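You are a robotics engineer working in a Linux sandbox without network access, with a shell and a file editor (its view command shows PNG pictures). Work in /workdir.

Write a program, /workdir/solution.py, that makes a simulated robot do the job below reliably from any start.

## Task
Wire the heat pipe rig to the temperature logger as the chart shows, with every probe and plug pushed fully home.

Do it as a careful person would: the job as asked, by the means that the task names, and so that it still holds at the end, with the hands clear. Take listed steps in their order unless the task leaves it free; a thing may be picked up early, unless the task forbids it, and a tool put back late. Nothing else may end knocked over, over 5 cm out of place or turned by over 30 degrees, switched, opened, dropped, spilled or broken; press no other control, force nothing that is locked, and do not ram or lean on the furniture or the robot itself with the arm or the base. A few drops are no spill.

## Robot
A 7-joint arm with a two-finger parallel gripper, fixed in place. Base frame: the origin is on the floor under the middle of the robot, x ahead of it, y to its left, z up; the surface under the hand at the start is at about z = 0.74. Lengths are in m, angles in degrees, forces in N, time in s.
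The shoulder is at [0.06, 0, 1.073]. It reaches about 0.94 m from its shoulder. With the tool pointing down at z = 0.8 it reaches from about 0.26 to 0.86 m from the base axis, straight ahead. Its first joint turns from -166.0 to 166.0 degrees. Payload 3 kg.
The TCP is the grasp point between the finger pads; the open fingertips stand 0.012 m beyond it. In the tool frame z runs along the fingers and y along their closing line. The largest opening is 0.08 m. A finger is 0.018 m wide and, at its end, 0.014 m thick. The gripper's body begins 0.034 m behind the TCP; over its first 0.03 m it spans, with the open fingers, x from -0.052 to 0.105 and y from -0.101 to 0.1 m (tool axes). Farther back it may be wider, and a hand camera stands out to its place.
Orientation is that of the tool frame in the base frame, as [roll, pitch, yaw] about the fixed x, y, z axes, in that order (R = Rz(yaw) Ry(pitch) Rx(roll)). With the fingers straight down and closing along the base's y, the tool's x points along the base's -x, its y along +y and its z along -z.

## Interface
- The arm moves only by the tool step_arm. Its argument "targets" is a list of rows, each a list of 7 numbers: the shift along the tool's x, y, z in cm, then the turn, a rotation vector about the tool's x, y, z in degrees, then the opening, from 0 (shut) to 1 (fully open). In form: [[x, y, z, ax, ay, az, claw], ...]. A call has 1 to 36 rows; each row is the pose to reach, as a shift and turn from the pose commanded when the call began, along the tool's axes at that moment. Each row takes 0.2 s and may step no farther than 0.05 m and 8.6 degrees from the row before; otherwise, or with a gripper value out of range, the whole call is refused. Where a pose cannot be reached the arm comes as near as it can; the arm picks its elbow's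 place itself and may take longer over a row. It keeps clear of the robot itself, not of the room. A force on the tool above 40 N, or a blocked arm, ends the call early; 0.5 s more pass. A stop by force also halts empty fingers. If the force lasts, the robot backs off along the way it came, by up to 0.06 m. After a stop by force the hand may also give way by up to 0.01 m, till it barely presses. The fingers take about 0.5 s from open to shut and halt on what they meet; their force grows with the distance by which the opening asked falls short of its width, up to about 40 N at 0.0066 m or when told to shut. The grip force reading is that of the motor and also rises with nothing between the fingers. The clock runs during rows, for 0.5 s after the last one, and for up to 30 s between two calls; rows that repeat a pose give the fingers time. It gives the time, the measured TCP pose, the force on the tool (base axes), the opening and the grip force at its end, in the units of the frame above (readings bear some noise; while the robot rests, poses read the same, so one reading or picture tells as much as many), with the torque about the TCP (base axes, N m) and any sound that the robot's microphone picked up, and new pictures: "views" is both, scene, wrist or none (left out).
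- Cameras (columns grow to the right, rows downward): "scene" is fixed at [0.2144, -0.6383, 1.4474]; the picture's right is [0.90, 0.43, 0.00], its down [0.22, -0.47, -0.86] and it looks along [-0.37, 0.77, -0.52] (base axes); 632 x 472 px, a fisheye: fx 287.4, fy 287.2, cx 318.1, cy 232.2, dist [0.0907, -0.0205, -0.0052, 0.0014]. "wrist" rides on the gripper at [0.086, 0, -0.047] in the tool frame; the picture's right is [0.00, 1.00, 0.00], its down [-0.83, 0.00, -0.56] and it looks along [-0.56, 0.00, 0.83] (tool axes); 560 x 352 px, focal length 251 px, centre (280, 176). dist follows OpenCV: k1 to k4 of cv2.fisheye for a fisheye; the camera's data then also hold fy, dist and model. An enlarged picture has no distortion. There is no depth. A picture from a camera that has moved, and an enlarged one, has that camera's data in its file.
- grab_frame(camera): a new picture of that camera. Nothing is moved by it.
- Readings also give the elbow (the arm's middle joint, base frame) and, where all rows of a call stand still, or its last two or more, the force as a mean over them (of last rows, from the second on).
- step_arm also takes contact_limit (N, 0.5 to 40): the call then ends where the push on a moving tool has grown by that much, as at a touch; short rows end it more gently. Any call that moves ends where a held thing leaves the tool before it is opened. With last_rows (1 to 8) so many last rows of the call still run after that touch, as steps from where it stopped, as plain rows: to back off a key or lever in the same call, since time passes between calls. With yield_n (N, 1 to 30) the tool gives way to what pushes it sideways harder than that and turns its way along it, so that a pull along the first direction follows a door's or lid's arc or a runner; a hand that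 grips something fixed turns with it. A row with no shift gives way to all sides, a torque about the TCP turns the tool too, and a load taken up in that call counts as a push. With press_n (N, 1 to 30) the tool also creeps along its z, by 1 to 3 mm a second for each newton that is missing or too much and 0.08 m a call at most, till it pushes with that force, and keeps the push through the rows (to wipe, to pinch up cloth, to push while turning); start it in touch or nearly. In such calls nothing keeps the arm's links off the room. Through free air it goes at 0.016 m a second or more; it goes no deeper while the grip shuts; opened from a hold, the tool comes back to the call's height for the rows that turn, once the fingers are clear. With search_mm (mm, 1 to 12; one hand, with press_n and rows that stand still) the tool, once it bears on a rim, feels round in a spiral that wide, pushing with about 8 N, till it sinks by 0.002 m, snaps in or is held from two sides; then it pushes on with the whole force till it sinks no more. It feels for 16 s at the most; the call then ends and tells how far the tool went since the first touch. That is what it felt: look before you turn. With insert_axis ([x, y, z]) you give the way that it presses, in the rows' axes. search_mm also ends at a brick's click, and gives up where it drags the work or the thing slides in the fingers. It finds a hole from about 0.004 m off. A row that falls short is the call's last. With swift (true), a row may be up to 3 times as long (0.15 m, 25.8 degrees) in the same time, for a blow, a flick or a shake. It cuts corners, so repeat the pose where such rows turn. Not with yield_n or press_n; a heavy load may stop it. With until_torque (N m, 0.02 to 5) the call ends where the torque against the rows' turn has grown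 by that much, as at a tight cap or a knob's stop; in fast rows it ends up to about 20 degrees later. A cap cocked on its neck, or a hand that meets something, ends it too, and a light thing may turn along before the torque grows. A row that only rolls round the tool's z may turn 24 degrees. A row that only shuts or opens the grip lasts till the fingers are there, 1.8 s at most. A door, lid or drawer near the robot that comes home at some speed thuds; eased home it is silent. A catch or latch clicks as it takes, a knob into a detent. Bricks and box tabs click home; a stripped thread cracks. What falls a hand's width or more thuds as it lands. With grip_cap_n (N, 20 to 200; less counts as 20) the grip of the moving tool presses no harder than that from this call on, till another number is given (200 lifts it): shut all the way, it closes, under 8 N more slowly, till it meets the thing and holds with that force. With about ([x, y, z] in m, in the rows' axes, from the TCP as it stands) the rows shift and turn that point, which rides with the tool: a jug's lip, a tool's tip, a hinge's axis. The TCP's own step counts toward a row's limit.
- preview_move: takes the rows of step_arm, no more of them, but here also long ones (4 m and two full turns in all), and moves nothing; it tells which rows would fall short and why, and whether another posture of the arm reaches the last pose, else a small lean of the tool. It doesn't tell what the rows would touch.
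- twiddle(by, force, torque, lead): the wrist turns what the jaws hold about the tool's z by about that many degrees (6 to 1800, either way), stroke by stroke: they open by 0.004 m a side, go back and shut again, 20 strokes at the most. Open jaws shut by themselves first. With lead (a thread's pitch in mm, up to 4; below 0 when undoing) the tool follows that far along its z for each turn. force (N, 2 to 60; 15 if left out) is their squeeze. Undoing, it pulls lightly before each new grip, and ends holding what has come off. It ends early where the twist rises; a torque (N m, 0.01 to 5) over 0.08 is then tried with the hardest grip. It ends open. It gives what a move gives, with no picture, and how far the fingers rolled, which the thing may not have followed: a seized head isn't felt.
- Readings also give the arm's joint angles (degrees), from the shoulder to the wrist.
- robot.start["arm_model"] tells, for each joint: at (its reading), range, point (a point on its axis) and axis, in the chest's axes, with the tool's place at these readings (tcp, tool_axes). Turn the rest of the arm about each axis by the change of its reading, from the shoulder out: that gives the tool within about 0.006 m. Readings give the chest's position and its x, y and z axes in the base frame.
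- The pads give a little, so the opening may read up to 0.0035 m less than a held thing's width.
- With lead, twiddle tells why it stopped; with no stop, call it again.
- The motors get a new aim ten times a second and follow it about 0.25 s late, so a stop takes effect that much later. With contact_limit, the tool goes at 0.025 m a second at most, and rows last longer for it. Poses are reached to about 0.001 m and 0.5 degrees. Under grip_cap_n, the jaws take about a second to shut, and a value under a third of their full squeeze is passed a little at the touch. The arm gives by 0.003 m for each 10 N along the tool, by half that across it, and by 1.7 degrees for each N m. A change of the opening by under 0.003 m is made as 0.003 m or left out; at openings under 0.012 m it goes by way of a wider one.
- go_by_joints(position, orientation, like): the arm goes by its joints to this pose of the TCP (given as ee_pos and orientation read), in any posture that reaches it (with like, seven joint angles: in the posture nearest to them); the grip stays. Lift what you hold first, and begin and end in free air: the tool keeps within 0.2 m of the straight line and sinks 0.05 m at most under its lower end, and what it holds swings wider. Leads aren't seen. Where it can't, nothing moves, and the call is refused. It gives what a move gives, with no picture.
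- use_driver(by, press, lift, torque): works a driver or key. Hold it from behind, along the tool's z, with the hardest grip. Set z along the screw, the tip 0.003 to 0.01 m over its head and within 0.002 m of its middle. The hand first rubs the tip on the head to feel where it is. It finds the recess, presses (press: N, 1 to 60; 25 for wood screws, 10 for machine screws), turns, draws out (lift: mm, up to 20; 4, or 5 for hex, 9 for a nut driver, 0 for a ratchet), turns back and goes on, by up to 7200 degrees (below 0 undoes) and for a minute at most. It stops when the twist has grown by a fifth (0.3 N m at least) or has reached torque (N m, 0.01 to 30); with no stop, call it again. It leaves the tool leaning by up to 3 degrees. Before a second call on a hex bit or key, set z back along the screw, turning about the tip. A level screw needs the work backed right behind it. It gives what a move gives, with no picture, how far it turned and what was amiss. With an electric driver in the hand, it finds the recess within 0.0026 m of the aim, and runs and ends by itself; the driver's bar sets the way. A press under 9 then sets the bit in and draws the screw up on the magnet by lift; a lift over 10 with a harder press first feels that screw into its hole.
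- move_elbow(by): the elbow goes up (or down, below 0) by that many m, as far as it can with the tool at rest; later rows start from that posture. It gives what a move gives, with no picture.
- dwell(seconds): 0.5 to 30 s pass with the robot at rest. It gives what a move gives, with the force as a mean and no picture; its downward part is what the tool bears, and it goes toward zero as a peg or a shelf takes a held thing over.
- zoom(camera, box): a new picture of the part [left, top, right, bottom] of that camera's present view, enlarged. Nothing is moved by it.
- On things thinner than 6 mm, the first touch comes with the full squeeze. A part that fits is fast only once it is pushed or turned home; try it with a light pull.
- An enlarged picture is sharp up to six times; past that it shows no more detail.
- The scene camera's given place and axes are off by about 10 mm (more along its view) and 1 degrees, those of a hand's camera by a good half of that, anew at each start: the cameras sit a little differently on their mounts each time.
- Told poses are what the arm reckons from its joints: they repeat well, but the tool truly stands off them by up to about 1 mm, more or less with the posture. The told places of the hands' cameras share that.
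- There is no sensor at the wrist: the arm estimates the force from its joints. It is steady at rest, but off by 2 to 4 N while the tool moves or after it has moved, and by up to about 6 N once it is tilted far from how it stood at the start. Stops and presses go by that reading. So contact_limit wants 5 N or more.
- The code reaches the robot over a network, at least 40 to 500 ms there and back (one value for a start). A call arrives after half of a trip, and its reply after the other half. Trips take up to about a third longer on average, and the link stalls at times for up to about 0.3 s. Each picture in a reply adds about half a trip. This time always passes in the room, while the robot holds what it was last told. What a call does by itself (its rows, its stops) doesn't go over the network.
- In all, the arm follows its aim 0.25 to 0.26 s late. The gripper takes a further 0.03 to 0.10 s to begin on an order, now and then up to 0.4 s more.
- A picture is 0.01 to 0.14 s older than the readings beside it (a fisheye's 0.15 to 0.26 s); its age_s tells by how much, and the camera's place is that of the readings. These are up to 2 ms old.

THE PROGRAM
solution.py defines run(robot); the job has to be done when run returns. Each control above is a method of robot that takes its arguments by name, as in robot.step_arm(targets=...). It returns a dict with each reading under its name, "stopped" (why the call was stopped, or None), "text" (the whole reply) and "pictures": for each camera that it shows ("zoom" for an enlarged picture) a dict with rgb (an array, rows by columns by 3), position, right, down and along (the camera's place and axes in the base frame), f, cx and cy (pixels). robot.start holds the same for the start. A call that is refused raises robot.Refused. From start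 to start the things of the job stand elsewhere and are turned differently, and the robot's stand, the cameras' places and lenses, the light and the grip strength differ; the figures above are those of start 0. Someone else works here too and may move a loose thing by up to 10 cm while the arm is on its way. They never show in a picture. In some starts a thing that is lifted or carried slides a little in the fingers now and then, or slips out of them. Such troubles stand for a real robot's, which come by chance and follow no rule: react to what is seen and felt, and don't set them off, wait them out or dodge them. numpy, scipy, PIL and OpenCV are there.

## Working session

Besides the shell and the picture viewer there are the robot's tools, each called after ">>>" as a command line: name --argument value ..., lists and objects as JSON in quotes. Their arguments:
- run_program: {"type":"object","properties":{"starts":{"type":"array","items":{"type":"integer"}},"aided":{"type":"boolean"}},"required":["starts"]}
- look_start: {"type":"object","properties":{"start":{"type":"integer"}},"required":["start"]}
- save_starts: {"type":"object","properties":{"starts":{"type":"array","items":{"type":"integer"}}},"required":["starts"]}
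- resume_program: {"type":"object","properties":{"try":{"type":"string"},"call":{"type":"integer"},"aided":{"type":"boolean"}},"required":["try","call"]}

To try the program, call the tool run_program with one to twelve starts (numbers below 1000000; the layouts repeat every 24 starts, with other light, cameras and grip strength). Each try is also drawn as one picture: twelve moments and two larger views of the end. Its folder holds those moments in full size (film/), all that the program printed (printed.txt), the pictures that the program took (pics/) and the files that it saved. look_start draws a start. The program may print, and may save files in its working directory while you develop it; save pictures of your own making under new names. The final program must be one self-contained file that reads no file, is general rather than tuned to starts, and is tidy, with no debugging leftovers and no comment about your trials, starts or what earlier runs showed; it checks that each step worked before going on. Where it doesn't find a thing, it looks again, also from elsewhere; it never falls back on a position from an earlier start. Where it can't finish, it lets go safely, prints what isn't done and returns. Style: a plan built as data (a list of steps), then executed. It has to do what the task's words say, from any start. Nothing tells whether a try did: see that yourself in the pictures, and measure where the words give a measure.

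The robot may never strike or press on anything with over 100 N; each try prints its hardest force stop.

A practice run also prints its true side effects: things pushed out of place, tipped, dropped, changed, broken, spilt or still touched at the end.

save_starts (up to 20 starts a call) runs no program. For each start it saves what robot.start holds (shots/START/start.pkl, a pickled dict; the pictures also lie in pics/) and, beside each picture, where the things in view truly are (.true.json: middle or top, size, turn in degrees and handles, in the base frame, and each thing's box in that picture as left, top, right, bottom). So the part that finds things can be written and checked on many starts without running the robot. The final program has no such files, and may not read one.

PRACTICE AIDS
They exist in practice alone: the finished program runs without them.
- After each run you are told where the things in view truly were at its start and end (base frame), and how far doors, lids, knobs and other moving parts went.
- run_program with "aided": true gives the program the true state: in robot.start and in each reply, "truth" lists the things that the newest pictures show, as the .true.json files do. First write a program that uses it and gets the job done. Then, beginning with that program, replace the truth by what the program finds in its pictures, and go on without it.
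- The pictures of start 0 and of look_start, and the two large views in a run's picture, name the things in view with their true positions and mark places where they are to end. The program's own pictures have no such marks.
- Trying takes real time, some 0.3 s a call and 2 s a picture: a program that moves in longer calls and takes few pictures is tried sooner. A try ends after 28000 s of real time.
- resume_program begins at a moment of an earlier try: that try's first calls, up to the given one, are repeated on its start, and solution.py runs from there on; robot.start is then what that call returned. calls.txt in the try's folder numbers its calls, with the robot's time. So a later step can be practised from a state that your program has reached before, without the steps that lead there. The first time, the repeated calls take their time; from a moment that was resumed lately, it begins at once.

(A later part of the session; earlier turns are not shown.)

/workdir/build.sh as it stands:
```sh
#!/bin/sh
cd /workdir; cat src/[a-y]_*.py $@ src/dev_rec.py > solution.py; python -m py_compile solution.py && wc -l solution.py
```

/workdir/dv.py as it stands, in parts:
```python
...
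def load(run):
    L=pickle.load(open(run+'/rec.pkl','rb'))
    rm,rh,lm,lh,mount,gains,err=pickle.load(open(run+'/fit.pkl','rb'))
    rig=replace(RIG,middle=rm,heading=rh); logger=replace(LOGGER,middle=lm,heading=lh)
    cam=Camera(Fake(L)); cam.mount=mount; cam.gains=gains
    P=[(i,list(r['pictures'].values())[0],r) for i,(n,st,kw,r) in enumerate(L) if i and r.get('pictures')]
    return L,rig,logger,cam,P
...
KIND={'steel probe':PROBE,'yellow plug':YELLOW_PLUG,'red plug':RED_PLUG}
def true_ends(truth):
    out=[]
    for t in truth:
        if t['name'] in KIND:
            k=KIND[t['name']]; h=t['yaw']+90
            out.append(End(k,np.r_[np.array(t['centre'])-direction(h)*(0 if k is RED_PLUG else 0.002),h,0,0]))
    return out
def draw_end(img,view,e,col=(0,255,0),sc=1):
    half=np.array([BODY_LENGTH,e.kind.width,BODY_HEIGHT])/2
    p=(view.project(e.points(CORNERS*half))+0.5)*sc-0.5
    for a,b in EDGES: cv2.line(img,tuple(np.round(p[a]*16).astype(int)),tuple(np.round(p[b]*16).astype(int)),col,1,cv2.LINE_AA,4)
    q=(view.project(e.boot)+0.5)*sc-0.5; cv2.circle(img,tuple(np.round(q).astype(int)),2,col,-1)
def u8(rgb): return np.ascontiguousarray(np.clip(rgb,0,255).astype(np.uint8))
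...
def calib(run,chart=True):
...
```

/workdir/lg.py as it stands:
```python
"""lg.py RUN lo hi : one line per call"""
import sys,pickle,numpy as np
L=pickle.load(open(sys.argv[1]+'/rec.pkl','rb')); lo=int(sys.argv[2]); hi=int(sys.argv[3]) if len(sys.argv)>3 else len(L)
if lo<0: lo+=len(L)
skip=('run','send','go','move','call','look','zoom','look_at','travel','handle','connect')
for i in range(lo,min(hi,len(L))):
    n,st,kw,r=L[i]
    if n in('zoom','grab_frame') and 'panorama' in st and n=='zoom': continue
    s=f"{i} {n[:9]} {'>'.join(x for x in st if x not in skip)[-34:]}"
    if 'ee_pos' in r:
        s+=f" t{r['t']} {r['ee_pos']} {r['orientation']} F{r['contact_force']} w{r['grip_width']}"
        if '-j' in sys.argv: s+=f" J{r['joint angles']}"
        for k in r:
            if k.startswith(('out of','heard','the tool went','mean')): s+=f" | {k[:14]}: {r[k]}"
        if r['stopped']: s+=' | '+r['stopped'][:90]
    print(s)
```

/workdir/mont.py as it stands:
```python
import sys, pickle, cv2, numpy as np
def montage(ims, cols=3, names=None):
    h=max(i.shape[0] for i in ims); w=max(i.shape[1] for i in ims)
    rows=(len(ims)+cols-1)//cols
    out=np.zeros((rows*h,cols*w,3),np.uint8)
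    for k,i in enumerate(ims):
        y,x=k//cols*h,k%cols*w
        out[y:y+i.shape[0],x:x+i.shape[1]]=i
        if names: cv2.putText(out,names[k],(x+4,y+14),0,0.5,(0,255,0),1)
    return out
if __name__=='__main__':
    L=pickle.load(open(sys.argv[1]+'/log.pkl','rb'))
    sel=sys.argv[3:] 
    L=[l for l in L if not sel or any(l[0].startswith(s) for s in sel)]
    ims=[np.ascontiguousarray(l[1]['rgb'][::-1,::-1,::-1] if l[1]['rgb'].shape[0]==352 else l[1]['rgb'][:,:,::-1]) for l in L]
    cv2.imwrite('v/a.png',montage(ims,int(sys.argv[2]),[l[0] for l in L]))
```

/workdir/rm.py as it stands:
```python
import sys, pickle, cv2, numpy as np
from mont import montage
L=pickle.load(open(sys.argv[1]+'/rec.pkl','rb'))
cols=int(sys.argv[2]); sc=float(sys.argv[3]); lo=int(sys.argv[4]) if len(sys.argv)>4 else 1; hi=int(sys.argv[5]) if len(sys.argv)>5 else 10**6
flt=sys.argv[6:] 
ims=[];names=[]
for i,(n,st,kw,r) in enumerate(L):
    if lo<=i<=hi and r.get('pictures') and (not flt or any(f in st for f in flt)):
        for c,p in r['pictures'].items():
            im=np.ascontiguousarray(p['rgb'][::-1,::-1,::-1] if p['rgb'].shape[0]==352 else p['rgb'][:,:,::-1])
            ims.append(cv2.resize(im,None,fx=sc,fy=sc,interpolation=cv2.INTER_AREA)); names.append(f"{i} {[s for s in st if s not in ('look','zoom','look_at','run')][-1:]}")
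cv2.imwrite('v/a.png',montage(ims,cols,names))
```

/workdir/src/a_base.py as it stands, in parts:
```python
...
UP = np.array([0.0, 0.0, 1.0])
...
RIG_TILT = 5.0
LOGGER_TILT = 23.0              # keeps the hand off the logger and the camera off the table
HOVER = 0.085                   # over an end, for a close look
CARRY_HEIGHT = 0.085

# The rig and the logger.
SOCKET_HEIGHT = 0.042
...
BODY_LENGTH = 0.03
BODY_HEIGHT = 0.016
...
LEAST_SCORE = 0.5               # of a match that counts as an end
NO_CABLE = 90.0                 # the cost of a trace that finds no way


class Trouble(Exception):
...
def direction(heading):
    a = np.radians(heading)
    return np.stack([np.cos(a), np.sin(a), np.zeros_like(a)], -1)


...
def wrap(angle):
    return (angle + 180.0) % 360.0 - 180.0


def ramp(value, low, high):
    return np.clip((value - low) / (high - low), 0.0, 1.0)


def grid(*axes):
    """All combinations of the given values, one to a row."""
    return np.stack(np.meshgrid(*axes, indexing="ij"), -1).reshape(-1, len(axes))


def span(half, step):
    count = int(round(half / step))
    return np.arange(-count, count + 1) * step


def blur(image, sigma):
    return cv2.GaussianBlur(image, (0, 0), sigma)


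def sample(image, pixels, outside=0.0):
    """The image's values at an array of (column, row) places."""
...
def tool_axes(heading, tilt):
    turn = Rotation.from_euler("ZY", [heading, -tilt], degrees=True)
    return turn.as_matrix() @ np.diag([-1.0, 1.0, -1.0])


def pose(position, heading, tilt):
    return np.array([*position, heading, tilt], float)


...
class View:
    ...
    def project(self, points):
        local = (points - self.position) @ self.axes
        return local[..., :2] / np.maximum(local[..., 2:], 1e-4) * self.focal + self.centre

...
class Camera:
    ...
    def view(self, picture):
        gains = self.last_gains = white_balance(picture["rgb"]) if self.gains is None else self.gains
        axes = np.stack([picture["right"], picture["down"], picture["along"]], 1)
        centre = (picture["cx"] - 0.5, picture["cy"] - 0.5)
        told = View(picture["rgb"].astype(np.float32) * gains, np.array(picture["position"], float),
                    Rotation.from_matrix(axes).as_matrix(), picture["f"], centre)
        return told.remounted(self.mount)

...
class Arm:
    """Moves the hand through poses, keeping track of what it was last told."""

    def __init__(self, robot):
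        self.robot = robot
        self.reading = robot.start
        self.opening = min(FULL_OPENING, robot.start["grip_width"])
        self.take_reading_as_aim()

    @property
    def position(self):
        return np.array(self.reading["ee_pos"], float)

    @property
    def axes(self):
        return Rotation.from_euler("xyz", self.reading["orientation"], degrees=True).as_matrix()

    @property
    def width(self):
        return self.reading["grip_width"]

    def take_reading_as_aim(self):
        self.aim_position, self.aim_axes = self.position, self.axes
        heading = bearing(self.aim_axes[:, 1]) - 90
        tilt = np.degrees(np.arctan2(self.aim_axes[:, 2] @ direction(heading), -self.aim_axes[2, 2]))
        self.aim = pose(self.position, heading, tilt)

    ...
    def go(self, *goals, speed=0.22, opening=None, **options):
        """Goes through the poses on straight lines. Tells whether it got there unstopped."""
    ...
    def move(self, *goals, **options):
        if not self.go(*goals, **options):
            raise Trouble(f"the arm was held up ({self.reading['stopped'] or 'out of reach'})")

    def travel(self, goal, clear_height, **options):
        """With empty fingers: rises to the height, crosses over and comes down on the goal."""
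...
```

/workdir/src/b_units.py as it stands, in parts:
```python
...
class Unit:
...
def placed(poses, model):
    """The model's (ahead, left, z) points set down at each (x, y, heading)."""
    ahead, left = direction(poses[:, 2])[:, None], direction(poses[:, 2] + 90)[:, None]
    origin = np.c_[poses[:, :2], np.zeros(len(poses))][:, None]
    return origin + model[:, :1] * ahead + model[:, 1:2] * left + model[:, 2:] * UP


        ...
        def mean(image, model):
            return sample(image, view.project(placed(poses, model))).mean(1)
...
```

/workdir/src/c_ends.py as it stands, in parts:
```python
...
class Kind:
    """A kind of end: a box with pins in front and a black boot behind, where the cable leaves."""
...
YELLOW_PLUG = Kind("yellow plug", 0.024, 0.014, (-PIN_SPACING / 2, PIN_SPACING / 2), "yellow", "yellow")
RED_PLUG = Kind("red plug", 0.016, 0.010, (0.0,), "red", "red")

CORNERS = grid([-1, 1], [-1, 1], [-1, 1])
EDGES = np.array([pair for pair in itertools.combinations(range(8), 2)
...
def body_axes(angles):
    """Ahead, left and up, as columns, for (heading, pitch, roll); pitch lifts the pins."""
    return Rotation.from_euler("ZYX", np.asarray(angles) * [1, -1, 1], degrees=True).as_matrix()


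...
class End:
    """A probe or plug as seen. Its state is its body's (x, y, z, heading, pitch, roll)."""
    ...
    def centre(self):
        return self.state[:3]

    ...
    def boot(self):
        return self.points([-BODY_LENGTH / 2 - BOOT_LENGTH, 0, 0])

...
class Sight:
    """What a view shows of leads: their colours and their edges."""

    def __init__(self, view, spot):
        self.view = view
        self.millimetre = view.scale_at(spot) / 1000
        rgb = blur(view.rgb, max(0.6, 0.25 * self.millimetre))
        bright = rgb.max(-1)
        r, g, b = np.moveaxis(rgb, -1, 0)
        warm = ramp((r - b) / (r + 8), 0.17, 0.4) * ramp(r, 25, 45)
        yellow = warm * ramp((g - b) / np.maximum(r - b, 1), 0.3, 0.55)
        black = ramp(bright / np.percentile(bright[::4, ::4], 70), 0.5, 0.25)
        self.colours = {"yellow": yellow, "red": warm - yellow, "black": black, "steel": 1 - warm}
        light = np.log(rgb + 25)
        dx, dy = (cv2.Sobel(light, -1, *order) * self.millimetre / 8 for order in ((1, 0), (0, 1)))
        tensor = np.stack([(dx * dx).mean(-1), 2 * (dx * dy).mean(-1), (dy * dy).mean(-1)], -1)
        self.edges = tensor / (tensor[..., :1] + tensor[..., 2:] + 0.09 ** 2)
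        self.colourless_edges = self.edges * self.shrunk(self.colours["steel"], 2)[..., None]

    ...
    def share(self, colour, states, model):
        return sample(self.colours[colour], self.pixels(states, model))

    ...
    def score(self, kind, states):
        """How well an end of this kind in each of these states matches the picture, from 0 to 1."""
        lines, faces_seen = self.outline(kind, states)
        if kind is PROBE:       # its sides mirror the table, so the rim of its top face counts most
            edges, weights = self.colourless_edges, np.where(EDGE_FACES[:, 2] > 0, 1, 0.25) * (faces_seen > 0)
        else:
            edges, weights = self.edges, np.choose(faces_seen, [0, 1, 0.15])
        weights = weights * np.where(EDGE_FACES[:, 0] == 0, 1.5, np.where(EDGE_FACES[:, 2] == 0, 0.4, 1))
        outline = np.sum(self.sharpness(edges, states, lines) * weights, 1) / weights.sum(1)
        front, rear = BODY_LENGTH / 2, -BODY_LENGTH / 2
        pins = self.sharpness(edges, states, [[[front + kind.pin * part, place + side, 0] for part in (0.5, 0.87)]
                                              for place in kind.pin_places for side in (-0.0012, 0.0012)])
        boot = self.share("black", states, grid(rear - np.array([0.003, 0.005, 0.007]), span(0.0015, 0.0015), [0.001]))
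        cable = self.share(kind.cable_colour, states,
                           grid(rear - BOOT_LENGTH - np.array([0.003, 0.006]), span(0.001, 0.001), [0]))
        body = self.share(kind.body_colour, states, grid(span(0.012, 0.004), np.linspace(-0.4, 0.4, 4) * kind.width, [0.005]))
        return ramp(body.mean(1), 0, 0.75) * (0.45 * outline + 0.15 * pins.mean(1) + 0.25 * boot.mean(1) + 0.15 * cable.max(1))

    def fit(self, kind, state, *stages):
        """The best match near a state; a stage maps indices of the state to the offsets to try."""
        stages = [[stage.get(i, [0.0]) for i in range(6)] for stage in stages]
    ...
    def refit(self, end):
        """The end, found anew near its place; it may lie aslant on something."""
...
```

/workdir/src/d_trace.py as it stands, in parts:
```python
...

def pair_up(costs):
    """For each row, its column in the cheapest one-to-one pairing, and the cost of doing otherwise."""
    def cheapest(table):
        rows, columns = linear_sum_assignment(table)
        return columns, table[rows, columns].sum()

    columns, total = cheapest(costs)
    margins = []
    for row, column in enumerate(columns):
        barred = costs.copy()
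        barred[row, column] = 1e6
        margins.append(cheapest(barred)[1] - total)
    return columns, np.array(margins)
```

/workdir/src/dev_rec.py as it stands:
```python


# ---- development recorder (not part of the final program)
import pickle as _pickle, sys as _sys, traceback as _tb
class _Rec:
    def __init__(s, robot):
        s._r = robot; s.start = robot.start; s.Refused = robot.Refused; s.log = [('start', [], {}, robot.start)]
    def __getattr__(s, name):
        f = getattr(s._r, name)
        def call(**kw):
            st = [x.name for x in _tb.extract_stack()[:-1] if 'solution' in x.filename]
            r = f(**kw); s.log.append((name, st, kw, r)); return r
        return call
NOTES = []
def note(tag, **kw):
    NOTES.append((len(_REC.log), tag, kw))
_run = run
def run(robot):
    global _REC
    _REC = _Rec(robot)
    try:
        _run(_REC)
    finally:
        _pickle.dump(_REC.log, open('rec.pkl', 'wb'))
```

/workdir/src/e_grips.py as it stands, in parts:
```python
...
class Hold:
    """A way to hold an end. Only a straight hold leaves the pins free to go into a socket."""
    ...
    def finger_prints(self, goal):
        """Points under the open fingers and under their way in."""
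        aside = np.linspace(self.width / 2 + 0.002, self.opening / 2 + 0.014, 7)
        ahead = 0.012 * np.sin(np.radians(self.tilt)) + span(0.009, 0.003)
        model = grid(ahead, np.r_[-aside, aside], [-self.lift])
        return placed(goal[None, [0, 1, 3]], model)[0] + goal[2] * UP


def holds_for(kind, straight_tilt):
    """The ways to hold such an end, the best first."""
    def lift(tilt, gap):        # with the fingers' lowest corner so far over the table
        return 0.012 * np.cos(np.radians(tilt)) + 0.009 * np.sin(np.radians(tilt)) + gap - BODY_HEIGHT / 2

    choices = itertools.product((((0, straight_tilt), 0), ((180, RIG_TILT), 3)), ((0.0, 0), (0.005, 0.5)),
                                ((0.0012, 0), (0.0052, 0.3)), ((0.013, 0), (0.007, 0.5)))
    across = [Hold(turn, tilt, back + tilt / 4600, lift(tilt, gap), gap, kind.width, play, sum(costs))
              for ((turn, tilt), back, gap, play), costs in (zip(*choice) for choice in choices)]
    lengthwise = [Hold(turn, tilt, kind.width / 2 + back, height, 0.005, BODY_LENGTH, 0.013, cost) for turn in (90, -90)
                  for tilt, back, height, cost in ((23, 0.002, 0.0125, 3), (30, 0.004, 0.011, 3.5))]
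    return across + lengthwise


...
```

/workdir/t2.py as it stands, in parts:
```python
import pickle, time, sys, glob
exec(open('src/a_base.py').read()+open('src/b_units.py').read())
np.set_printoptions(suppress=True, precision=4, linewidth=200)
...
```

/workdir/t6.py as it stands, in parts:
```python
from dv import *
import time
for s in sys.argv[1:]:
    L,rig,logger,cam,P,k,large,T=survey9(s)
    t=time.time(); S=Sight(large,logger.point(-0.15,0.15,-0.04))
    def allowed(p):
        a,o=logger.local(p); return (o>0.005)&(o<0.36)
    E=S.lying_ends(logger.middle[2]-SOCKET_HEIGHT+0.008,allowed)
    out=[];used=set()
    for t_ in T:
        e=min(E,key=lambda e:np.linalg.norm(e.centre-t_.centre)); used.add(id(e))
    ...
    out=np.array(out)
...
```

```bash
cd /workdir && python lg.py runs/012_start2 417 429 | cut -c1-250; python lg.py runs/012_start3 286 296 | cut -c1-250; python lg.py runs/012_start13 516 524 | cut -c1-250; for s in 0 14 13; do python lg.py runs/012_start$s 1 | grep -i "passed its limit" | cut -c1-230; done
```

```text
417 zoom insert>look_in_hand
418 step_arm insert>press t611.0 [0.9109, 0.0626, 0.7897] [-180.0, 22.7, -135.3] F[-4.2, -2.8, -1.2] w0.0232 | mean force: [-4.61, -2.35, -0.82] | out of reach, : row 10 (row 10: the arm is stretched; short by 0.0 m and 0.0 degrees) | the tool went :
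419 step_arm insert t611.9 [0.9109, 0.0627, 0.7898] [-180.0, 22.6, -135.3] F[-4.3, -5.0, -1.4] w0.0232 | out of reach, : row 2 (row 2: the arm is stretched; short by 0.004 m and 0.0 degrees)
420 step_arm insert t613.6 [0.9113, 0.0633, 0.7898] [-179.9, 22.6, -135.4] F[-6.1, -7.9, -1.1] w0.0232
421 step_arm insert t614.6 [0.9116, 0.0634, 0.7895] [-180.0, 23.1, -135.3] F[-6.4, -7.6, 0.1] w0.0232
422 step_arm insert t617.0 [0.8695, 0.0231, 0.8258] [-180.0, 23.2, -135.0] F[-1.3, 3.1, -0.7] w0.0232
423 step_arm put_aside t619.2 [0.8194, -0.0251, 0.77] [-180.0, 23.2, -135.0] F[-1.7, 2.7, -0.5] w0.0232
424 step_arm put_aside t620.5 [0.8192, -0.0249, 0.7569] [-180.0, 23.1, -135.0] F[-1.8, 3.4, -0.1] w0.0232
425 step_arm put_aside>let_go>grip t621.9 [0.8191, -0.0249, 0.7569] [-180.0, 23.1, -135.0] F[-1.8, 3.2, 0.0] w0.0322 | mean force: [-1.8, 3.27, 0.01]
426 step_arm put_aside>let_go t623.2 [0.8188, -0.0252, 0.8164] [-180.0, 23.1, -135.0] F[-1.5, 0.7, -2.5] w0.0322
427 step_arm survey t626.6 [0.5952, 0.1612, 1.2036] [179.9, -15.8, -134.9] F[-1.1, -0.3, 2.2] w0.08 | mean force: [-1.73, 0.92, 2.46]
428 go_by_joi survey>straighten>unwind t628.2 [0.5933, 0.1602, 1.2031] [179.9, -16.1, -135.3] F[-0.5, 2.1, -0.6] w0.08
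286 step_arm insert t404.2 [0.9107, 0.0616, 0.7897] [179.7, 22.7, -135.7] F[-2.0, -7.2, -2.0] w0.0232 | out of reach, : row 2 (row 2: the arm is stretched; short by 0.004 m and 0.0 degrees)
287 step_arm insert t406.4 [0.9115, 0.0626, 0.7896] [179.9, 22.8, -135.6] F[-7.9, -11.3, 0.9] w0.0232
288 step_arm insert t407.4 [0.9115, 0.0626, 0.7896] [179.9, 22.8, -135.6] F[-6.8, -10.5, 0.8] w0.0232
289 step_arm insert t409.8 [0.8676, 0.0224, 0.8256] [179.7, 23.2, -135.2] F[-0.2, 0.0, -1.1] w0.0232
290 step_arm put_aside t412.0 [0.8171, -0.0252, 0.7704] [179.7, 23.2, -135.2] F[-1.1, -0.6, 0.6] w0.0232
291 step_arm put_aside t413.3 [0.8172, -0.025, 0.7567] [179.7, 23.2, -135.2] F[-0.9, 0.1, 1.2] w0.0232
292 step_arm put_aside>let_go>grip t414.7 [0.8172, -0.025, 0.7567] [179.7, 23.2, -135.2] F[-0.9, 0.1, 1.2] w0.0322 | mean force: [-0.88, 0.06, 1.2]
293 step_arm put_aside>let_go t416.2 [0.817, -0.0255, 0.8171] [179.7, 23.2, -135.2] F[-0.7, -0.2, -0.2] w0.0322
294 step_arm survey t419.6 [0.594, 0.1612, 1.2045] [179.9, -15.7, -135.0] F[0.5, -0.4, 0.3] w0.0798 | mean force: [-0.44, -0.62, 1.32]
295 go_by_joi survey>straighten>unwind t421.2 [0.5923, 0.1591, 1.2036] [179.9, -16.2, -135.0] F[0.1, -1.0, 0.5] w0.0798
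516 zoom insert>look_in_hand
517 step_arm insert t805.3 [0.8968, 0.0487, 0.7956] [-179.8, 23.2, -135.2] F[0.0, -1.7, -0.2] w0.0227
518 zoom insert>look_in_hand
519 step_arm insert>press t822.9 [0.9054, 0.0616, 0.7905] [179.9, 22.4, -135.4] F[-2.4, -5.9, -0.8] w0.0227 | mean force: [-5.82, -6.67, 1.05] | the tool went : [0.0054, 0.0112, -0.0041]
520 step_arm insert t825.4 [0.912, 0.0725, 0.7916] [180.0, 23.2, -134.9] F[-0.8, -4.0, 0.0] w0.0227 | out of reach, : row 9 (row 9: the arm is stretched; short by 0.004 m and 0.0 degrees)
521 step_arm insert t826.6 [0.9119, 0.0736, 0.792] [-179.9, 23.1, -134.9] F[-1.5, -5.6, -0.8] w0.0227 | out of reach, : row 3 (row 3: the arm is stretched; short by 0.003 m and 0.0 degrees)
522 step_arm insert t827.7 [0.9058, 0.0736, 0.7937] [-179.9, 23.4, -134.9] F[0.1, -1.6, -0.9] w0.0227
523 step_arm insert>let_go>grip t829.4 [0.9058, 0.0736, 0.7936] [-179.9, 23.3, -134.9] F[0.1, -1.4, -0.7] w0.0318 | mean force: [0.01, -1.47, -0.75]
286 step_arm insert t527.5 [0.6981, 0.2024, 0.7955] [179.7, 21.9, -135.4] F[-5.5, -3.3, 2.5] w0.0235 | stopped in row 11: the force on the tool passed its limit at 46 N (the readings are from a
287 step_arm insert t530.4 [0.6981, 0.2024, 0.7954] [179.5, 21.7, -135.1] F[-7.8, -5.0, 4.2] w0.0235 | stopped in row 10: the force on the tool passed its limit at 46 N (the readings are from a
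219 step_arm pick_up t312.4 [0.3419, 0.3278, 0.7531] [-179.9, 4.9, -42.1] F[1.0, 1.8, 1.1] w0.0293 | stopped in row 2: the force on the tool passed its limit at 40 N (the readings are from af
225 step_arm insert t340.2 [0.8098, 0.1752, 0.7889] [179.9, 22.0, -135.4] F[7.0, 2.6, 0.0] w0.0231 | heard: snap | stopped in row 3: the force on the tool passed its limit at 43 N (the readings are from af
```

View /workdir/runs/012_start0/film.png

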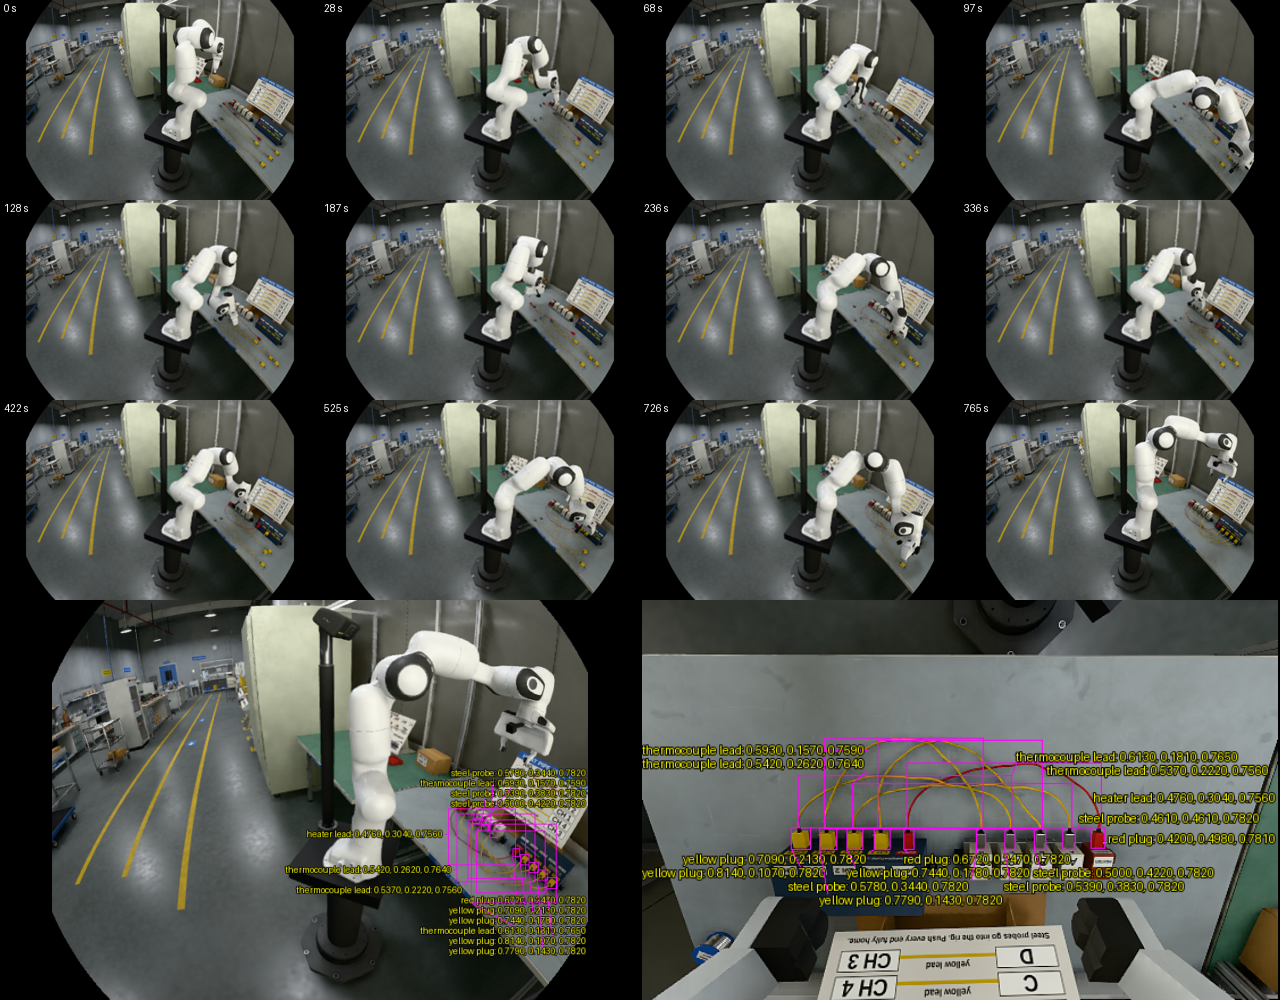

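```bash
cd /workdir && python lg.py runs/012_start14 215 222 | cut -c1-200; python lg.py runs/012_start13 358 450 | cut -c1-60 | grep -v survey | awk '{printf "%s %s %s; ", $1,$2,$3}'; python rm.py runs/012_start13 4 0.62 355 470 pick_up
```

```text
216 step_arm pick_up t308.4 [0.3402, 0.3283, 0.8382] [180.0, 4.9, -42.1] F[0.7, 1.6, 1.8] w0.0798
217 zoom pick_up
218 step_arm pick_up t310.6 [0.3426, 0.3282, 0.7752] [-179.9, 4.9, -42.1] F[-0.7, 1.2, 0.6] w0.0293
219 step_arm pick_up t312.4 [0.3419, 0.3278, 0.7531] [-179.9, 4.9, -42.1] F[1.0, 1.8, 1.1] w0.0293 | stopped in row 2: the force on the tool passed its limit at 40 N (the readings are from af
220 step_arm pick_up>grip t313.7 [0.3419, 0.3278, 0.7531] [-179.9, 4.9, -42.1] F[0.9, 1.7, 0.9] w0.0154 | mean force: [0.94, 1.82, 0.93]
221 step_arm pick_up t315.3 [0.3422, 0.3279, 0.8241] [180.0, 4.9, -42.1] F[0.7, 1.6, -1.5] w0.0154
358 step_arm put_aside; 359 step_arm put_aside>let_go>grip; 360 step_arm put_aside>let_go; 369 step_arm pick_up; 370 zoom pick_up; 371 step_arm put_aside>let_go>grip; 372 step_arm put_aside>let_go; 381 step_arm pick_up; 382 zoom pick_up; 383 step_arm put_aside>let_go>grip; 384 step_arm put_aside>let_go; 393 step_arm pick_up; 394 zoom pick_up; 395 step_arm put_aside>let_go>grip; 396 step_arm put_aside>let_go; 405 step_arm pick_up; 406 zoom pick_up; 407 step_arm pick_up; 408 step_arm pick_up; 409 step_arm pick_up>grip; 410 step_arm put_aside>let_go>grip; 411 step_arm put_aside>let_go; 420 step_arm pick_up; 421 zoom pick_up; 422 step_arm pick_up; 423 step_arm pick_up; 424 step_arm pick_up>grip; 425 step_arm pick_up; 426 step_arm lay_down; 427 step_arm lay_down; 428 step_arm lay_down>let_go>grip; 429 step_arm lay_down>let_go; 438 step_arm pick_up; 439 zoom pick_up; 440 step_arm pick_up; 441 step_arm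 pick_up; 442 step_arm put_aside>let_go>grip; 443 step_arm put_aside>let_go; 
```

View /workdir/v/a.png

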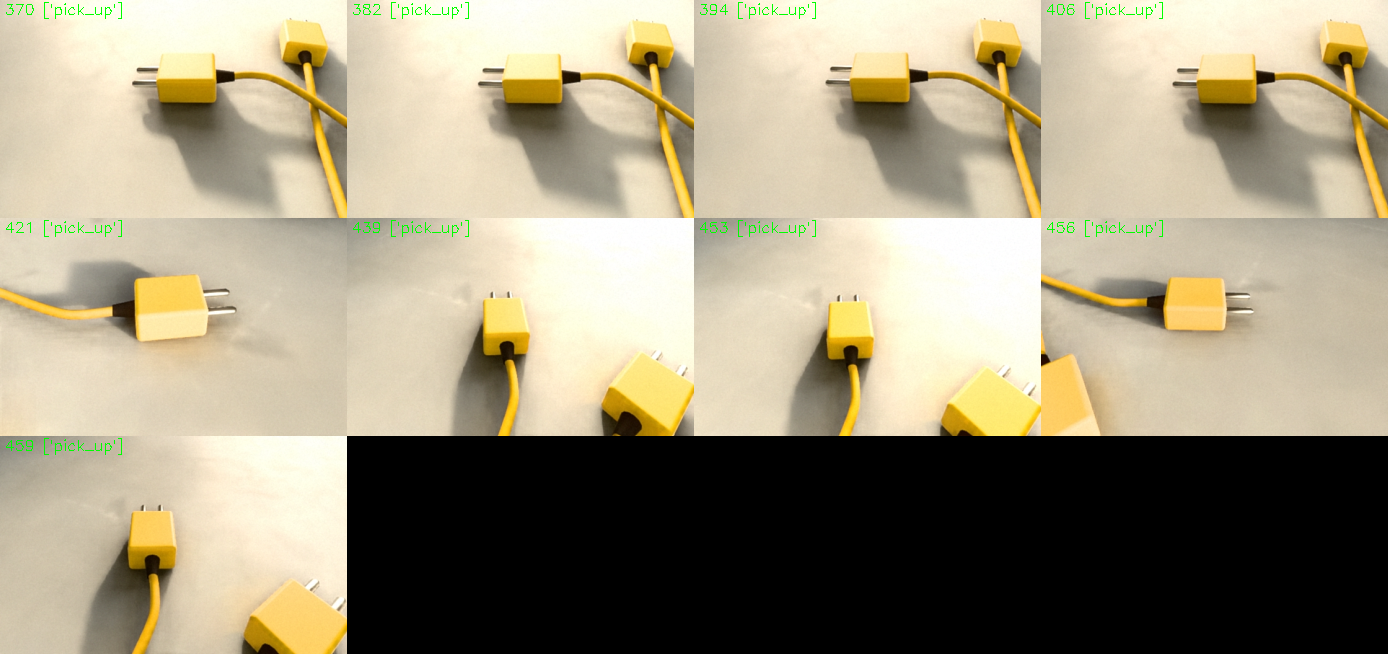

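```bash
cd /workdir && cat > t13.py <<'E'
"""close-look fits of recorded runs against truth"""
from dv import *
from mont import montage
ims=[];R=[]
for run in sys.argv[1:]:
    L,rig,logger,cam,P=calib(run); table=logger.middle[2]-SOCKET_HEIGHT
    for i,p,r in P:
        if 'pick_up' not in L[i][1]: continue
        v=cam.view(p); T=[(t,e) for t,e in zip([t for t in r['truth'] if t['name'] in KIND],true_ends(r['truth']))]
        if not T: continue
        t,e=min(T,key=lambda te:np.linalg.norm(v.project(te[1].centre)-[280,176]))
        g=End(e.kind,np.r_[e.centre[:2]+[0.002,-0.0015],table+0.008,e.heading+2,0,0])
        S=Sight(v,g.centre); f=S.refit(g); d=(f.centre-e.centre)@body_axes([e.heading,0,0])*1000
        R.append((*d,f.score))
        if f.score<0.6 or np.abs(d).max()>3.2:
            print(run[-12:],i,e.kind.name,np.round(d,1),'dh',round(wrap(f.heading-e.heading)),'pitch',f.state[4],t.get('tilt',0)-90,round(f.score,2),'z',round(e.centre[2],3))
            im=u8(v.rgb); draw_end(im,v,f); draw_end(im,v,e,(255,0,255)); ims.append(cv2.resize(im[::-1,::-1,::-1],None,fx=.6,fy=.6))
            ims.append(cv2.resize(u8(255*np.dstack([S.colours['black'],S.colours['yellow'],S.colours['red']]))[::-1,::-1],None,fx=.6,fy=.6))
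    del L,P
R=np.array(R); print(len(R),R.mean(0).round(2),R.std(0).round(2))
if ims: cv2.imwrite('v/a.png',montage(ims[:20],4,['']*20))
E
python t13.py runs/012_start{13,0,14,11,3,2} 2>&1 | tail -30 | cut -c1-200
```

```text
/012_start13 370 yellow plug [ 0.8  6.8 -0.6] dh 11 pitch 0.0 -4 0.45 z 0.749
/012_start13 382 yellow plug [ 0.4  5.8 -0.6] dh 11 pitch 0.0 -4 0.45 z 0.749
/012_start13 394 yellow plug [ 0.8  6.8 -0.6] dh 11 pitch 0.0 -4 0.49 z 0.749
/012_start13 406 yellow plug [ 0.4  5.8 -0.6] dh 11 pitch 0.0 -4 0.51 z 0.749
/012_start13 488 yellow plug [ 0.5  1.4 -0.6] dh 3 pitch 0.0 -5 0.51 z 0.749
/012_start13 508 yellow plug [-4.5  0.6 -0.6] dh 0 pitch 0.0 -5 0.8 z 0.749
143 [ 0.16  0.58 -0.14  0.85] [1.24 1.35 0.51 0.09]
```

View /workdir/v/a.png

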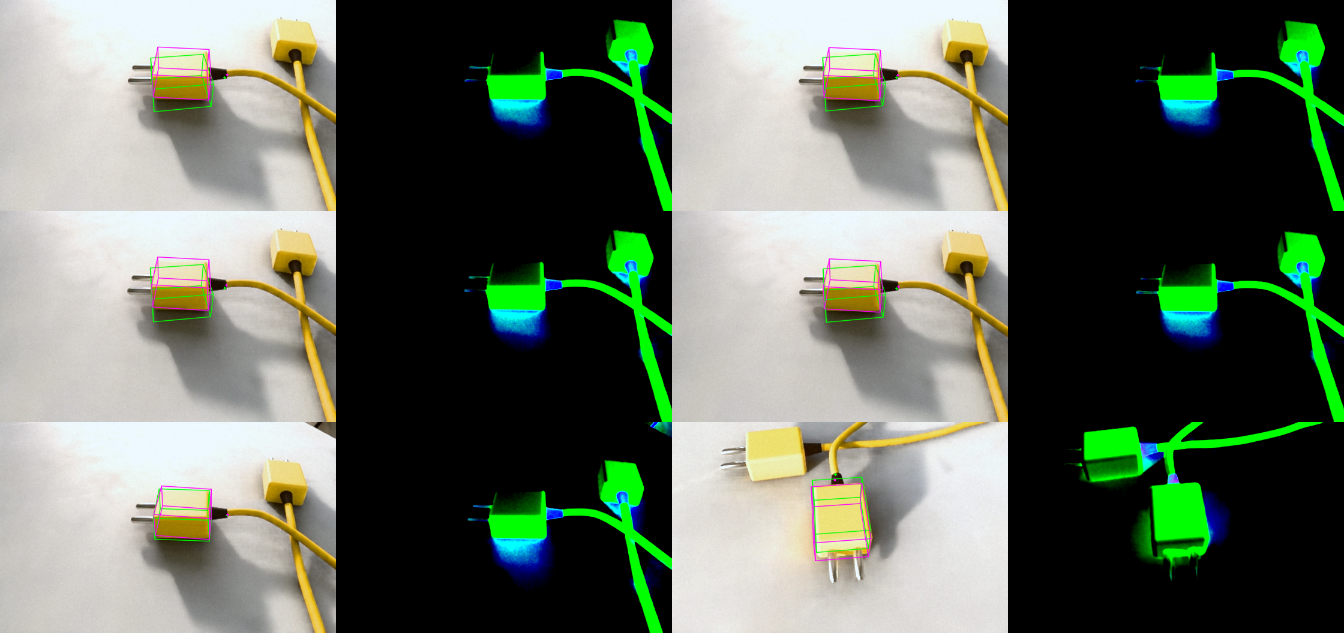

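```bash
cd /workdir && cp -r src src_v012 && python - <<'E'
def sub(f,a,b,n=1):
    s=open(f).read(); assert s.count(a)>=1,(f,a); open(f,'w').write(s.replace(a,b) if n==0 else s.replace(a,b,n))
f='src/c_ends.py'
sub(f,'''    def __init__(self, view, spot):
        self.view = view
''','''    def __init__(self, view, spot, least_colour=0.75):
        self.view = view
        self.least_colour = least_colour    # the share of a body that has to show its colour; glare bleaches it
''')
sub(f,'''        body = self.share(kind.body_colour, states, grid(span(0.012, 0.004), np.linspace(-0.4, 0.4, 4) * kind.width, [0.005]))
        return ramp(body.mean(1), 0, 0.75) * (0.45 * outline + 0.15 * pins.mean(1) + 0.25 * boot.mean(1) + 0.15 * cable.max(1))
''','''        body = self.share(kind.body_colour, states,
                          grid(span(0.012, 0.004), np.linspace(-0.4, 0.4, 4) * kind.width, [0.003]))
        shape = 0.45 * outline + 0.15 * pins.mean(1) + 0.25 * boot.mean(1) + 0.15 * cable.max(1)
        return shape * ramp(body.mean(1), 0, self.least_colour)
''')
sub('t13.py','S=Sight(v,g.centre)','S=Sight(v,g.centre,0.3)')
E
python t13.py runs/012_start{13,0,14,11,3,2} runs/010_start{2,3,9} 2>&1 | tail -30 | cut -c1-200; python t6.py 2>&1 | tail -14 | cut -c1-220
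```

```text
/012_start13 508 yellow plug [-4.5  0.6 -0.6] dh 0 pitch 0.0 -5 0.8 z 0.749
s/012_start0 275 yellow plug [ 8.7 -0.2 -3.2] dh 1 pitch 0.0 -14 0.63 z 0.751
s/010_start3 76 red plug [-3.6 -0.3 -0.2] dh -2 pitch 0.0 0 0.66 z 0.748
s/010_start3 94 red plug [ 5.1 -0.8 -3.2] dh 0 pitch 0.0 -11 0.66 z 0.751
s/010_start3 106 red plug [ 6.2 -1.  -3.2] dh 0 pitch 0.0 -11 0.66 z 0.751
s/010_start3 118 red plug [ 5.8 -0.7 -3.2] dh 0 pitch 0.0 -11 0.65 z 0.751
s/010_start3 130 red plug [ 5.8 -0.7 -3.2] dh 0 pitch 0.0 -11 0.66 z 0.751
s/010_start3 142 red plug [ 5.8 -0.7 -3.2] dh 0 pitch 0.0 -11 0.66 z 0.751
s/010_start3 166 red plug [ 5.1 -0.8 -3.2] dh 1 pitch 0.0 -11 0.65 z 0.751
s/010_start3 178 red plug [ 6.2 -1.  -3.2] dh 0 pitch 0.0 -11 0.66 z 0.751
s/010_start3 190 red plug [ 5.1 -0.8 -3.2] dh 1 pitch 0.0 -11 0.65 z 0.751
s/010_start3 202 red plug [ 6.2 -1.  -3.2] dh 0 pitch 0.0 -11 0.65 z 0.751
s/010_start9 102 yellow plug [ 0.1  3.2 -1.3] dh -1 pitch 0.0 0 0.95 z 0.748
184 [ 0.5   0.33 -0.42  0.84] [1.79 1.   0.87 0.08]
```

```bash
cd /workdir && python - <<'E'
def sub(f,a,b,n=1):
    s=open(f).read(); assert s.count(a)>=1,(f,a); open(f,'w').write(s.replace(a,b) if n==0 else s.replace(a,b,n))
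f='src/a_base.py'
sub(f,'''NO_CABLE = 90.0                 # the cost of a trace that finds no way
''','''NO_CABLE = 90.0                 # the cost of a trace that finds no way
SURE = 15.0                     # the lead in cost that makes a pairing of two ends sure
''')
sub(f,'''CARRY_HEIGHT = 0.085
''','''CARRY_HEIGHT = 0.085
PUSHES = (0.008, 0.012)         # aims beyond a socket's bottom; the arm's give makes a force of them
''')
sub(f,'''    def take_reading_as_aim(self):''','''    @property
    def heard_snap(self):
        return "snap" in str(self.reading.get("heard"))

    def push_along(self, way):
        return -float(np.dot(self.reading["contact_force"], way))

    def take_reading_as_aim(self):''')
f='src/c_ends.py'
sub(f,'''RED_PLUG = Kind("red plug", 0.016, 0.010, (0.0,), "red", "red")
''','''RED_PLUG = Kind("red plug", 0.016, 0.010, (0.0,), "red", "red")
CABLE = Kind("cable", 0.004, 0.0, (), "", "")       # a piece of it, to drag an end by
''')
f='src/d_trace.py'
sub(f,'''def pair_up(costs):''','''def cable_pieces(sight, end, level):
    """Pieces of the end's cable, from a few fingers' breadths behind its boot on."""
    colour = blur(sight.colours[end.kind.cable_colour], sight.millimetre)
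    place, heading, pieces = np.r_[end.boot[:2], level], end.heading + 180, []
    for _ in range(20):
        headings = heading + span(24, 3)
        ahead = place + direction(headings)[:, None] * np.array([[0.004], [0.008], [0.012]])
        shares = sample(colour, sight.view.project(ahead)).mean(1) - np.abs(headings - heading) / 300
        if shares.max() < 0.3:
            break
        heading = headings[np.argmax(shares)]
        place = place + 0.005 * direction(heading)
        pieces.append(End(CABLE, np.r_[place, heading + 180, 0, 0]))
    return pieces[4:]


def pair_up(costs):''')
f='src/e_grips.py'
sub(f,'''        return placed(goal[None, [0, 1, 3]], model)[0] + goal[2] * UP

''','''        return placed(goal[None, [0, 1, 3]], model)[0] + goal[2] * UP

    def camera_print(self, goal):
        """The points of the camera's lower edge that come down as low as an end's top."""
        edge = goal[:3] + grid([0.095, 0.105], span(0.03, 0.01), [-0.034]) @ tool_axes(*goal[3:]).T
        return edge[edge[:, 2] < goal[2] - self.lift + BODY_HEIGHT / 2 + 0.002]

''')
sub(f,'''    choices = itertools.product((((0, straight_tilt), 0), ((180, RIG_TILT), 3)), ((0.0, 0), (0.005, 0.5)),
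                                ((0.0012, 0), (0.0052, 0.3)), ((0.013, 0), (0.007, 0.5)))
    across = [Hold(turn, tilt, back + tilt / 4600, lift(tilt, gap), gap, kind.width, play, sum(costs))
              for ((turn, tilt), back, gap, play), costs in (zip(*choice) for choice in choices)]
    lengthwise = [Hold(turn, tilt, kind.width / 2 + back, height, 0.005, BODY_LENGTH, 0.013, cost) for turn in (90, -90)
                  for tilt, back, height, cost in ((23, 0.002, 0.0125, 3), (30, 0.004, 0.011, 3.5))]
    return across + lengthwise
''','''    if kind is CABLE:
        return [Hold(turn, tilt, 0.0, lift(tilt, 0.005), 0.0, kind.width, 0.018, 0.0)
                for turn in (0, 180) for tilt in (RIG_TILT, 15)]
    # Each choice with its cost.
    stances = ((0, straight_tilt), 0), ((0, LOGGER_TILT), 1), ((180, RIG_TILT), 3)
    backs = (0.0, 0), (0.005, 0.5)
    gaps = (0.0012, 0), (0.0052, 0.3)
    plays = (0.013, 0), (0.007, 0.5)
    across = []
    for choice in itertools.product(stances, backs, gaps, plays):
        ((turn, tilt), back, gap, play), costs = zip(*choice)
        across.append(Hold(turn, tilt, back + tilt / 4600, lift(tilt, gap), gap, kind.width, play, sum(costs)))
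    lengthwise = [Hold(turn, tilt, kind.width / 2 + back, height, 0.005, BODY_LENGTH, 0.013, cost)
                  for turn in (90, -90)
                  for tilt, back, height, cost in ((23, 0.002, 0.0125, 3), (30, 0.004, 0.011, 3.5))]
    return across + lengthwise
''')
E
grep -n "args\|argv" t6.py | head -3; python - <<'E'
import pickle,numpy as np,glob
# which tilts did lengthwise holds use, and how low did they get?
for run in glob.glob('/workdir/runs/01[02]_start*'):
    L=pickle.load(open(run+'/rec.pkl','rb'))
    o=[(round(r['orientation'][1]),round(r['ee_pos'][2]-0.74,4),r['grip_width']) for n,st,kw,r in L if 'pick_up' in st and 'grip' in st and abs(r['orientation'][1])>26]
    print(run[-11:],o)
E
```

```text
3:for s in sys.argv[1:]:
012_start14 []
/012_start2 []
012_start13 []
/012_start3 []
012_start11 []
/010_start2 []
/010_start3 []
/012_start0 [(29, 0.0172, 0.0291)]
/010_start9 [(30, 0.0183, 0.0295)]
```

```bash
cd /workdir && python - <<'E'
import pickle,numpy as np,glob
for run in ('/workdir/runs/012_start0','/workdir/runs/010_start9'):
    L=pickle.load(open(run+'/rec.pkl','rb'))
    for i,(n,st,kw,r) in enumerate(L):
        if 'pick_up' in st and 'grip' in st and abs(r['orientation'][1])>26:
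            for j in (i-2,i-1,i,i+1): q=L[j][3]; print(j,q['ee_pos'],q['orientation'],q['contact_force'],q['ft_torque'],q['stopped'])
E
grep -n -i "tilt" exp[1-6].py | head -20 | cut -c1-160; python t6.py 0 3 11 13 2>&1 | tail -8 | cut -c1-220
```

```text
87 [0.3544, 0.5332, 0.7786] [-179.8, 29.7, -143.8] [-1.4, 0.2, 0.8] [0.05, -0.08, -0.37] None
88 [0.3541, 0.5325, 0.7573] [-179.9, 29.3, -143.9] [-0.3, 2.6, 1.8] [-0.24, 0.15, -0.27] None
89 [0.3542, 0.5329, 0.7572] [-179.7, 29.3, -143.8] [-0.4, 1.2, 1.3] [-0.17, 0.15, -0.32] None
90 [0.3544, 0.5337, 0.8225] [-179.7, 29.7, -143.9] [0.0, 1.3, 0.5] [-0.04, -0.07, -0.19] None
118 [0.7296, -0.3413, 0.7797] [179.8, 30.0, -171.9] [2.0, -1.3, 1.4] [0.21, 0.25, 0.05] None
119 [0.7295, -0.3408, 0.7586] [179.7, 30.0, -172.0] [1.0, 0.0, 3.4] [0.3, 0.29, 0.15] None
120 [0.7291, -0.3411, 0.7583] [-179.9, 29.7, -171.7] [1.6, 0.9, 3.5] [0.13, 0.19, -0.04] None
121 [0.7289, -0.3414, 0.8235] [-179.8, 29.8, -171.8] [0.1, -2.2, 1.6] [0.29, 0.13, -0.1] None
exp5.py:8:        print('   ',t['name'],t['centre'],t['yaw'],t['tilt']); a.keep('w',r['pictures']['wrist'])
0 10 maxerr 3.2 2.0 scores [0.81 0.86 0.77 0.88 0.8  0.84 0.83 0.87 0.78 0.87] kinds True extra [] 1.1
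3 10 maxerr 1.7 2.0 scores [0.78 0.86 0.64 0.89 0.69 0.87 0.68 0.84 0.71 0.85] kinds True extra [] 1.3
11 10 maxerr 1.6 2.0 scores [0.87 0.87 0.77 0.89 0.83 0.88 0.84 0.9  0.78 0.89] kinds True extra [] 1.4
13 10 maxerr 2.7 2.0 scores [0.84 0.86 0.83 0.83 0.82 0.79 0.81 0.76 0.78 0.81] kinds True extra [] 1.3
```

```bash
cd /workdir && cat > exp8.py <<'E'


def run(robot):
    arm = Arm(robot)
    h = 45
    spot = np.array([0.40, 0.17, 0.80])
    arm.travel(pose(spot + 0.05 * UP, h, 26), 0.95, opening=0.03)
    for tilt in (26, 30, 34, 38, 44):
        arm.move(pose(spot, h, tilt), speed=0.08)
        arm.go(pose([*spot[:2], 0.745], h, tilt), contact_limit=10, speed=0.015)
        r = arm.reading
        print(tilt, r["ee_pos"], r["orientation"], r["stopped"][:70], r["ft_torque"], "tip", round(0.012 * np.cos(np.radians(tilt)) + 0.009 * np.sin(np.radians(tilt)), 4))
        arm.move(pose(spot, h, tilt), speed=0.08)
E
./build.sh exp8.py
```

```text
1346 solution.py
```

>>> resume_program --try "012_start14" --call 303

```text
start 14: the program ran to its end; ended at 476 s after 16 calls; force stops 2, the hardest at 40 N; side effects: none; picture: runs/013_start14/film.png
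truly, at the start (base frame, m): heater lead middle [0.575, 0.299, 0.743]; red plug middle [0.777, 0.139, 0.748], turned -130.0 degrees; thermocouple lead middle [0.578, 0.319, 0.744]; yellow plug middle [0.734, 0.112, 0.75], turned -138.0 degrees; thermocouple lead middle [0.653, 0.164, 0.743]; steel probe middle [0.443, 0.321, 0.748], turned 53.0 degrees; yellow plug middle [0.864, 0.008, 0.748], turned -127.0 degrees; thermocouple lead middle [0.53, 0.152, 0.743]; steel probe middle [0.339, 0.331, 0.748], turned 47.0 degrees; yellow plug middle [0.721, -0.027, 0.748], turned -133.0 degrees; thermocouple lead middle [0.502, 0.123, 0.743]; steel probe middle [0.313, 0.304, 0.748], turned 46.0 degrees; yellow plug middle [0.691, -0.059, 0.748], turned -134.0 degrees
truly, at the end (base frame, m): heater lead middle [0.545, 0.305, 0.756]; red plug middle [0.491, 0.498, 0.782], turned -45.0 degrees; red plug middle [0.742, 0.247, 0.782], turned -45.0 degrees; thermocouple lead middle [0.613, 0.264, 0.764]; steel probe middle [0.532, 0.461, 0.782], turned -45.0 degrees; yellow plug middle [0.814, 0.178, 0.782], turned -45.0 degrees; thermocouple lead middle [0.594, 0.235, 0.757]; steel probe middle [0.571, 0.422, 0.782], turned -45.0 degrees; yellow plug middle [0.779, 0.213, 0.782], turned -45.0 degrees; thermocouple lead middle [0.684, 0.181, 0.765]; steel probe middle [0.61, 0.383, 0.782], turned -45.0 degrees; yellow plug middle [0.885, 0.107, 0.782], turned -45.0 degrees; thermocouple lead middle [0.664, 0.157, 0.759]; steel probe middle [0.648, 0.344, 0.782], turned -45.0 degrees; yellow plug middle [0.85, 0.143, 0.782], turned -45.0 degrees
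26 [0.4004, 0.1711, 0.7549] [179.9, 26.2, -135.1] stopped in row 18: the force on the tool changed by as much as was ask [-0.18, 0.37, -0.2] tip 0.0147
30 [0.3994, 0.1703, 0.7551] [-179.7, 29.9, -135.0] stopped in row 18: the force on the tool changed by as much as was ask [-0.37, 0.11, -0.05] tip 0.0149
34 [0.4001, 0.1695, 0.7552] [179.7, 33.9, -135.3] stopped in row 18: the force on the tool changed by as much as was ask [-0.29, 0.19, -0.32] tip 0.015
38 [0.4002, 0.1697, 0.7556] [-180.0, 38.0, -134.7] stopped in row 18: the force on the tool changed by as much as was ask [-0.49, 0.27, -0.12] tip 0.015
44 [0.3999, 0.1706, 0.7551] [180.0, 44.2, -135.1] stopped in row 17: the force on the tool passed its limit at 40 N (the [-0.1, 0.06, -0.04] tip 0.0149
```

```bash
cd /workdir && sed -i 's/\[0.40, 0.17, 0.80\]/[0.35, 0.42, 0.81]/; s/(26, 30, 34, 38, 44)/(27, 30, 34, 38, 44)/; s/speed=0.015/speed=0.012/' exp8.py && ./build.sh exp8.py
```

```text
1346 solution.py
```

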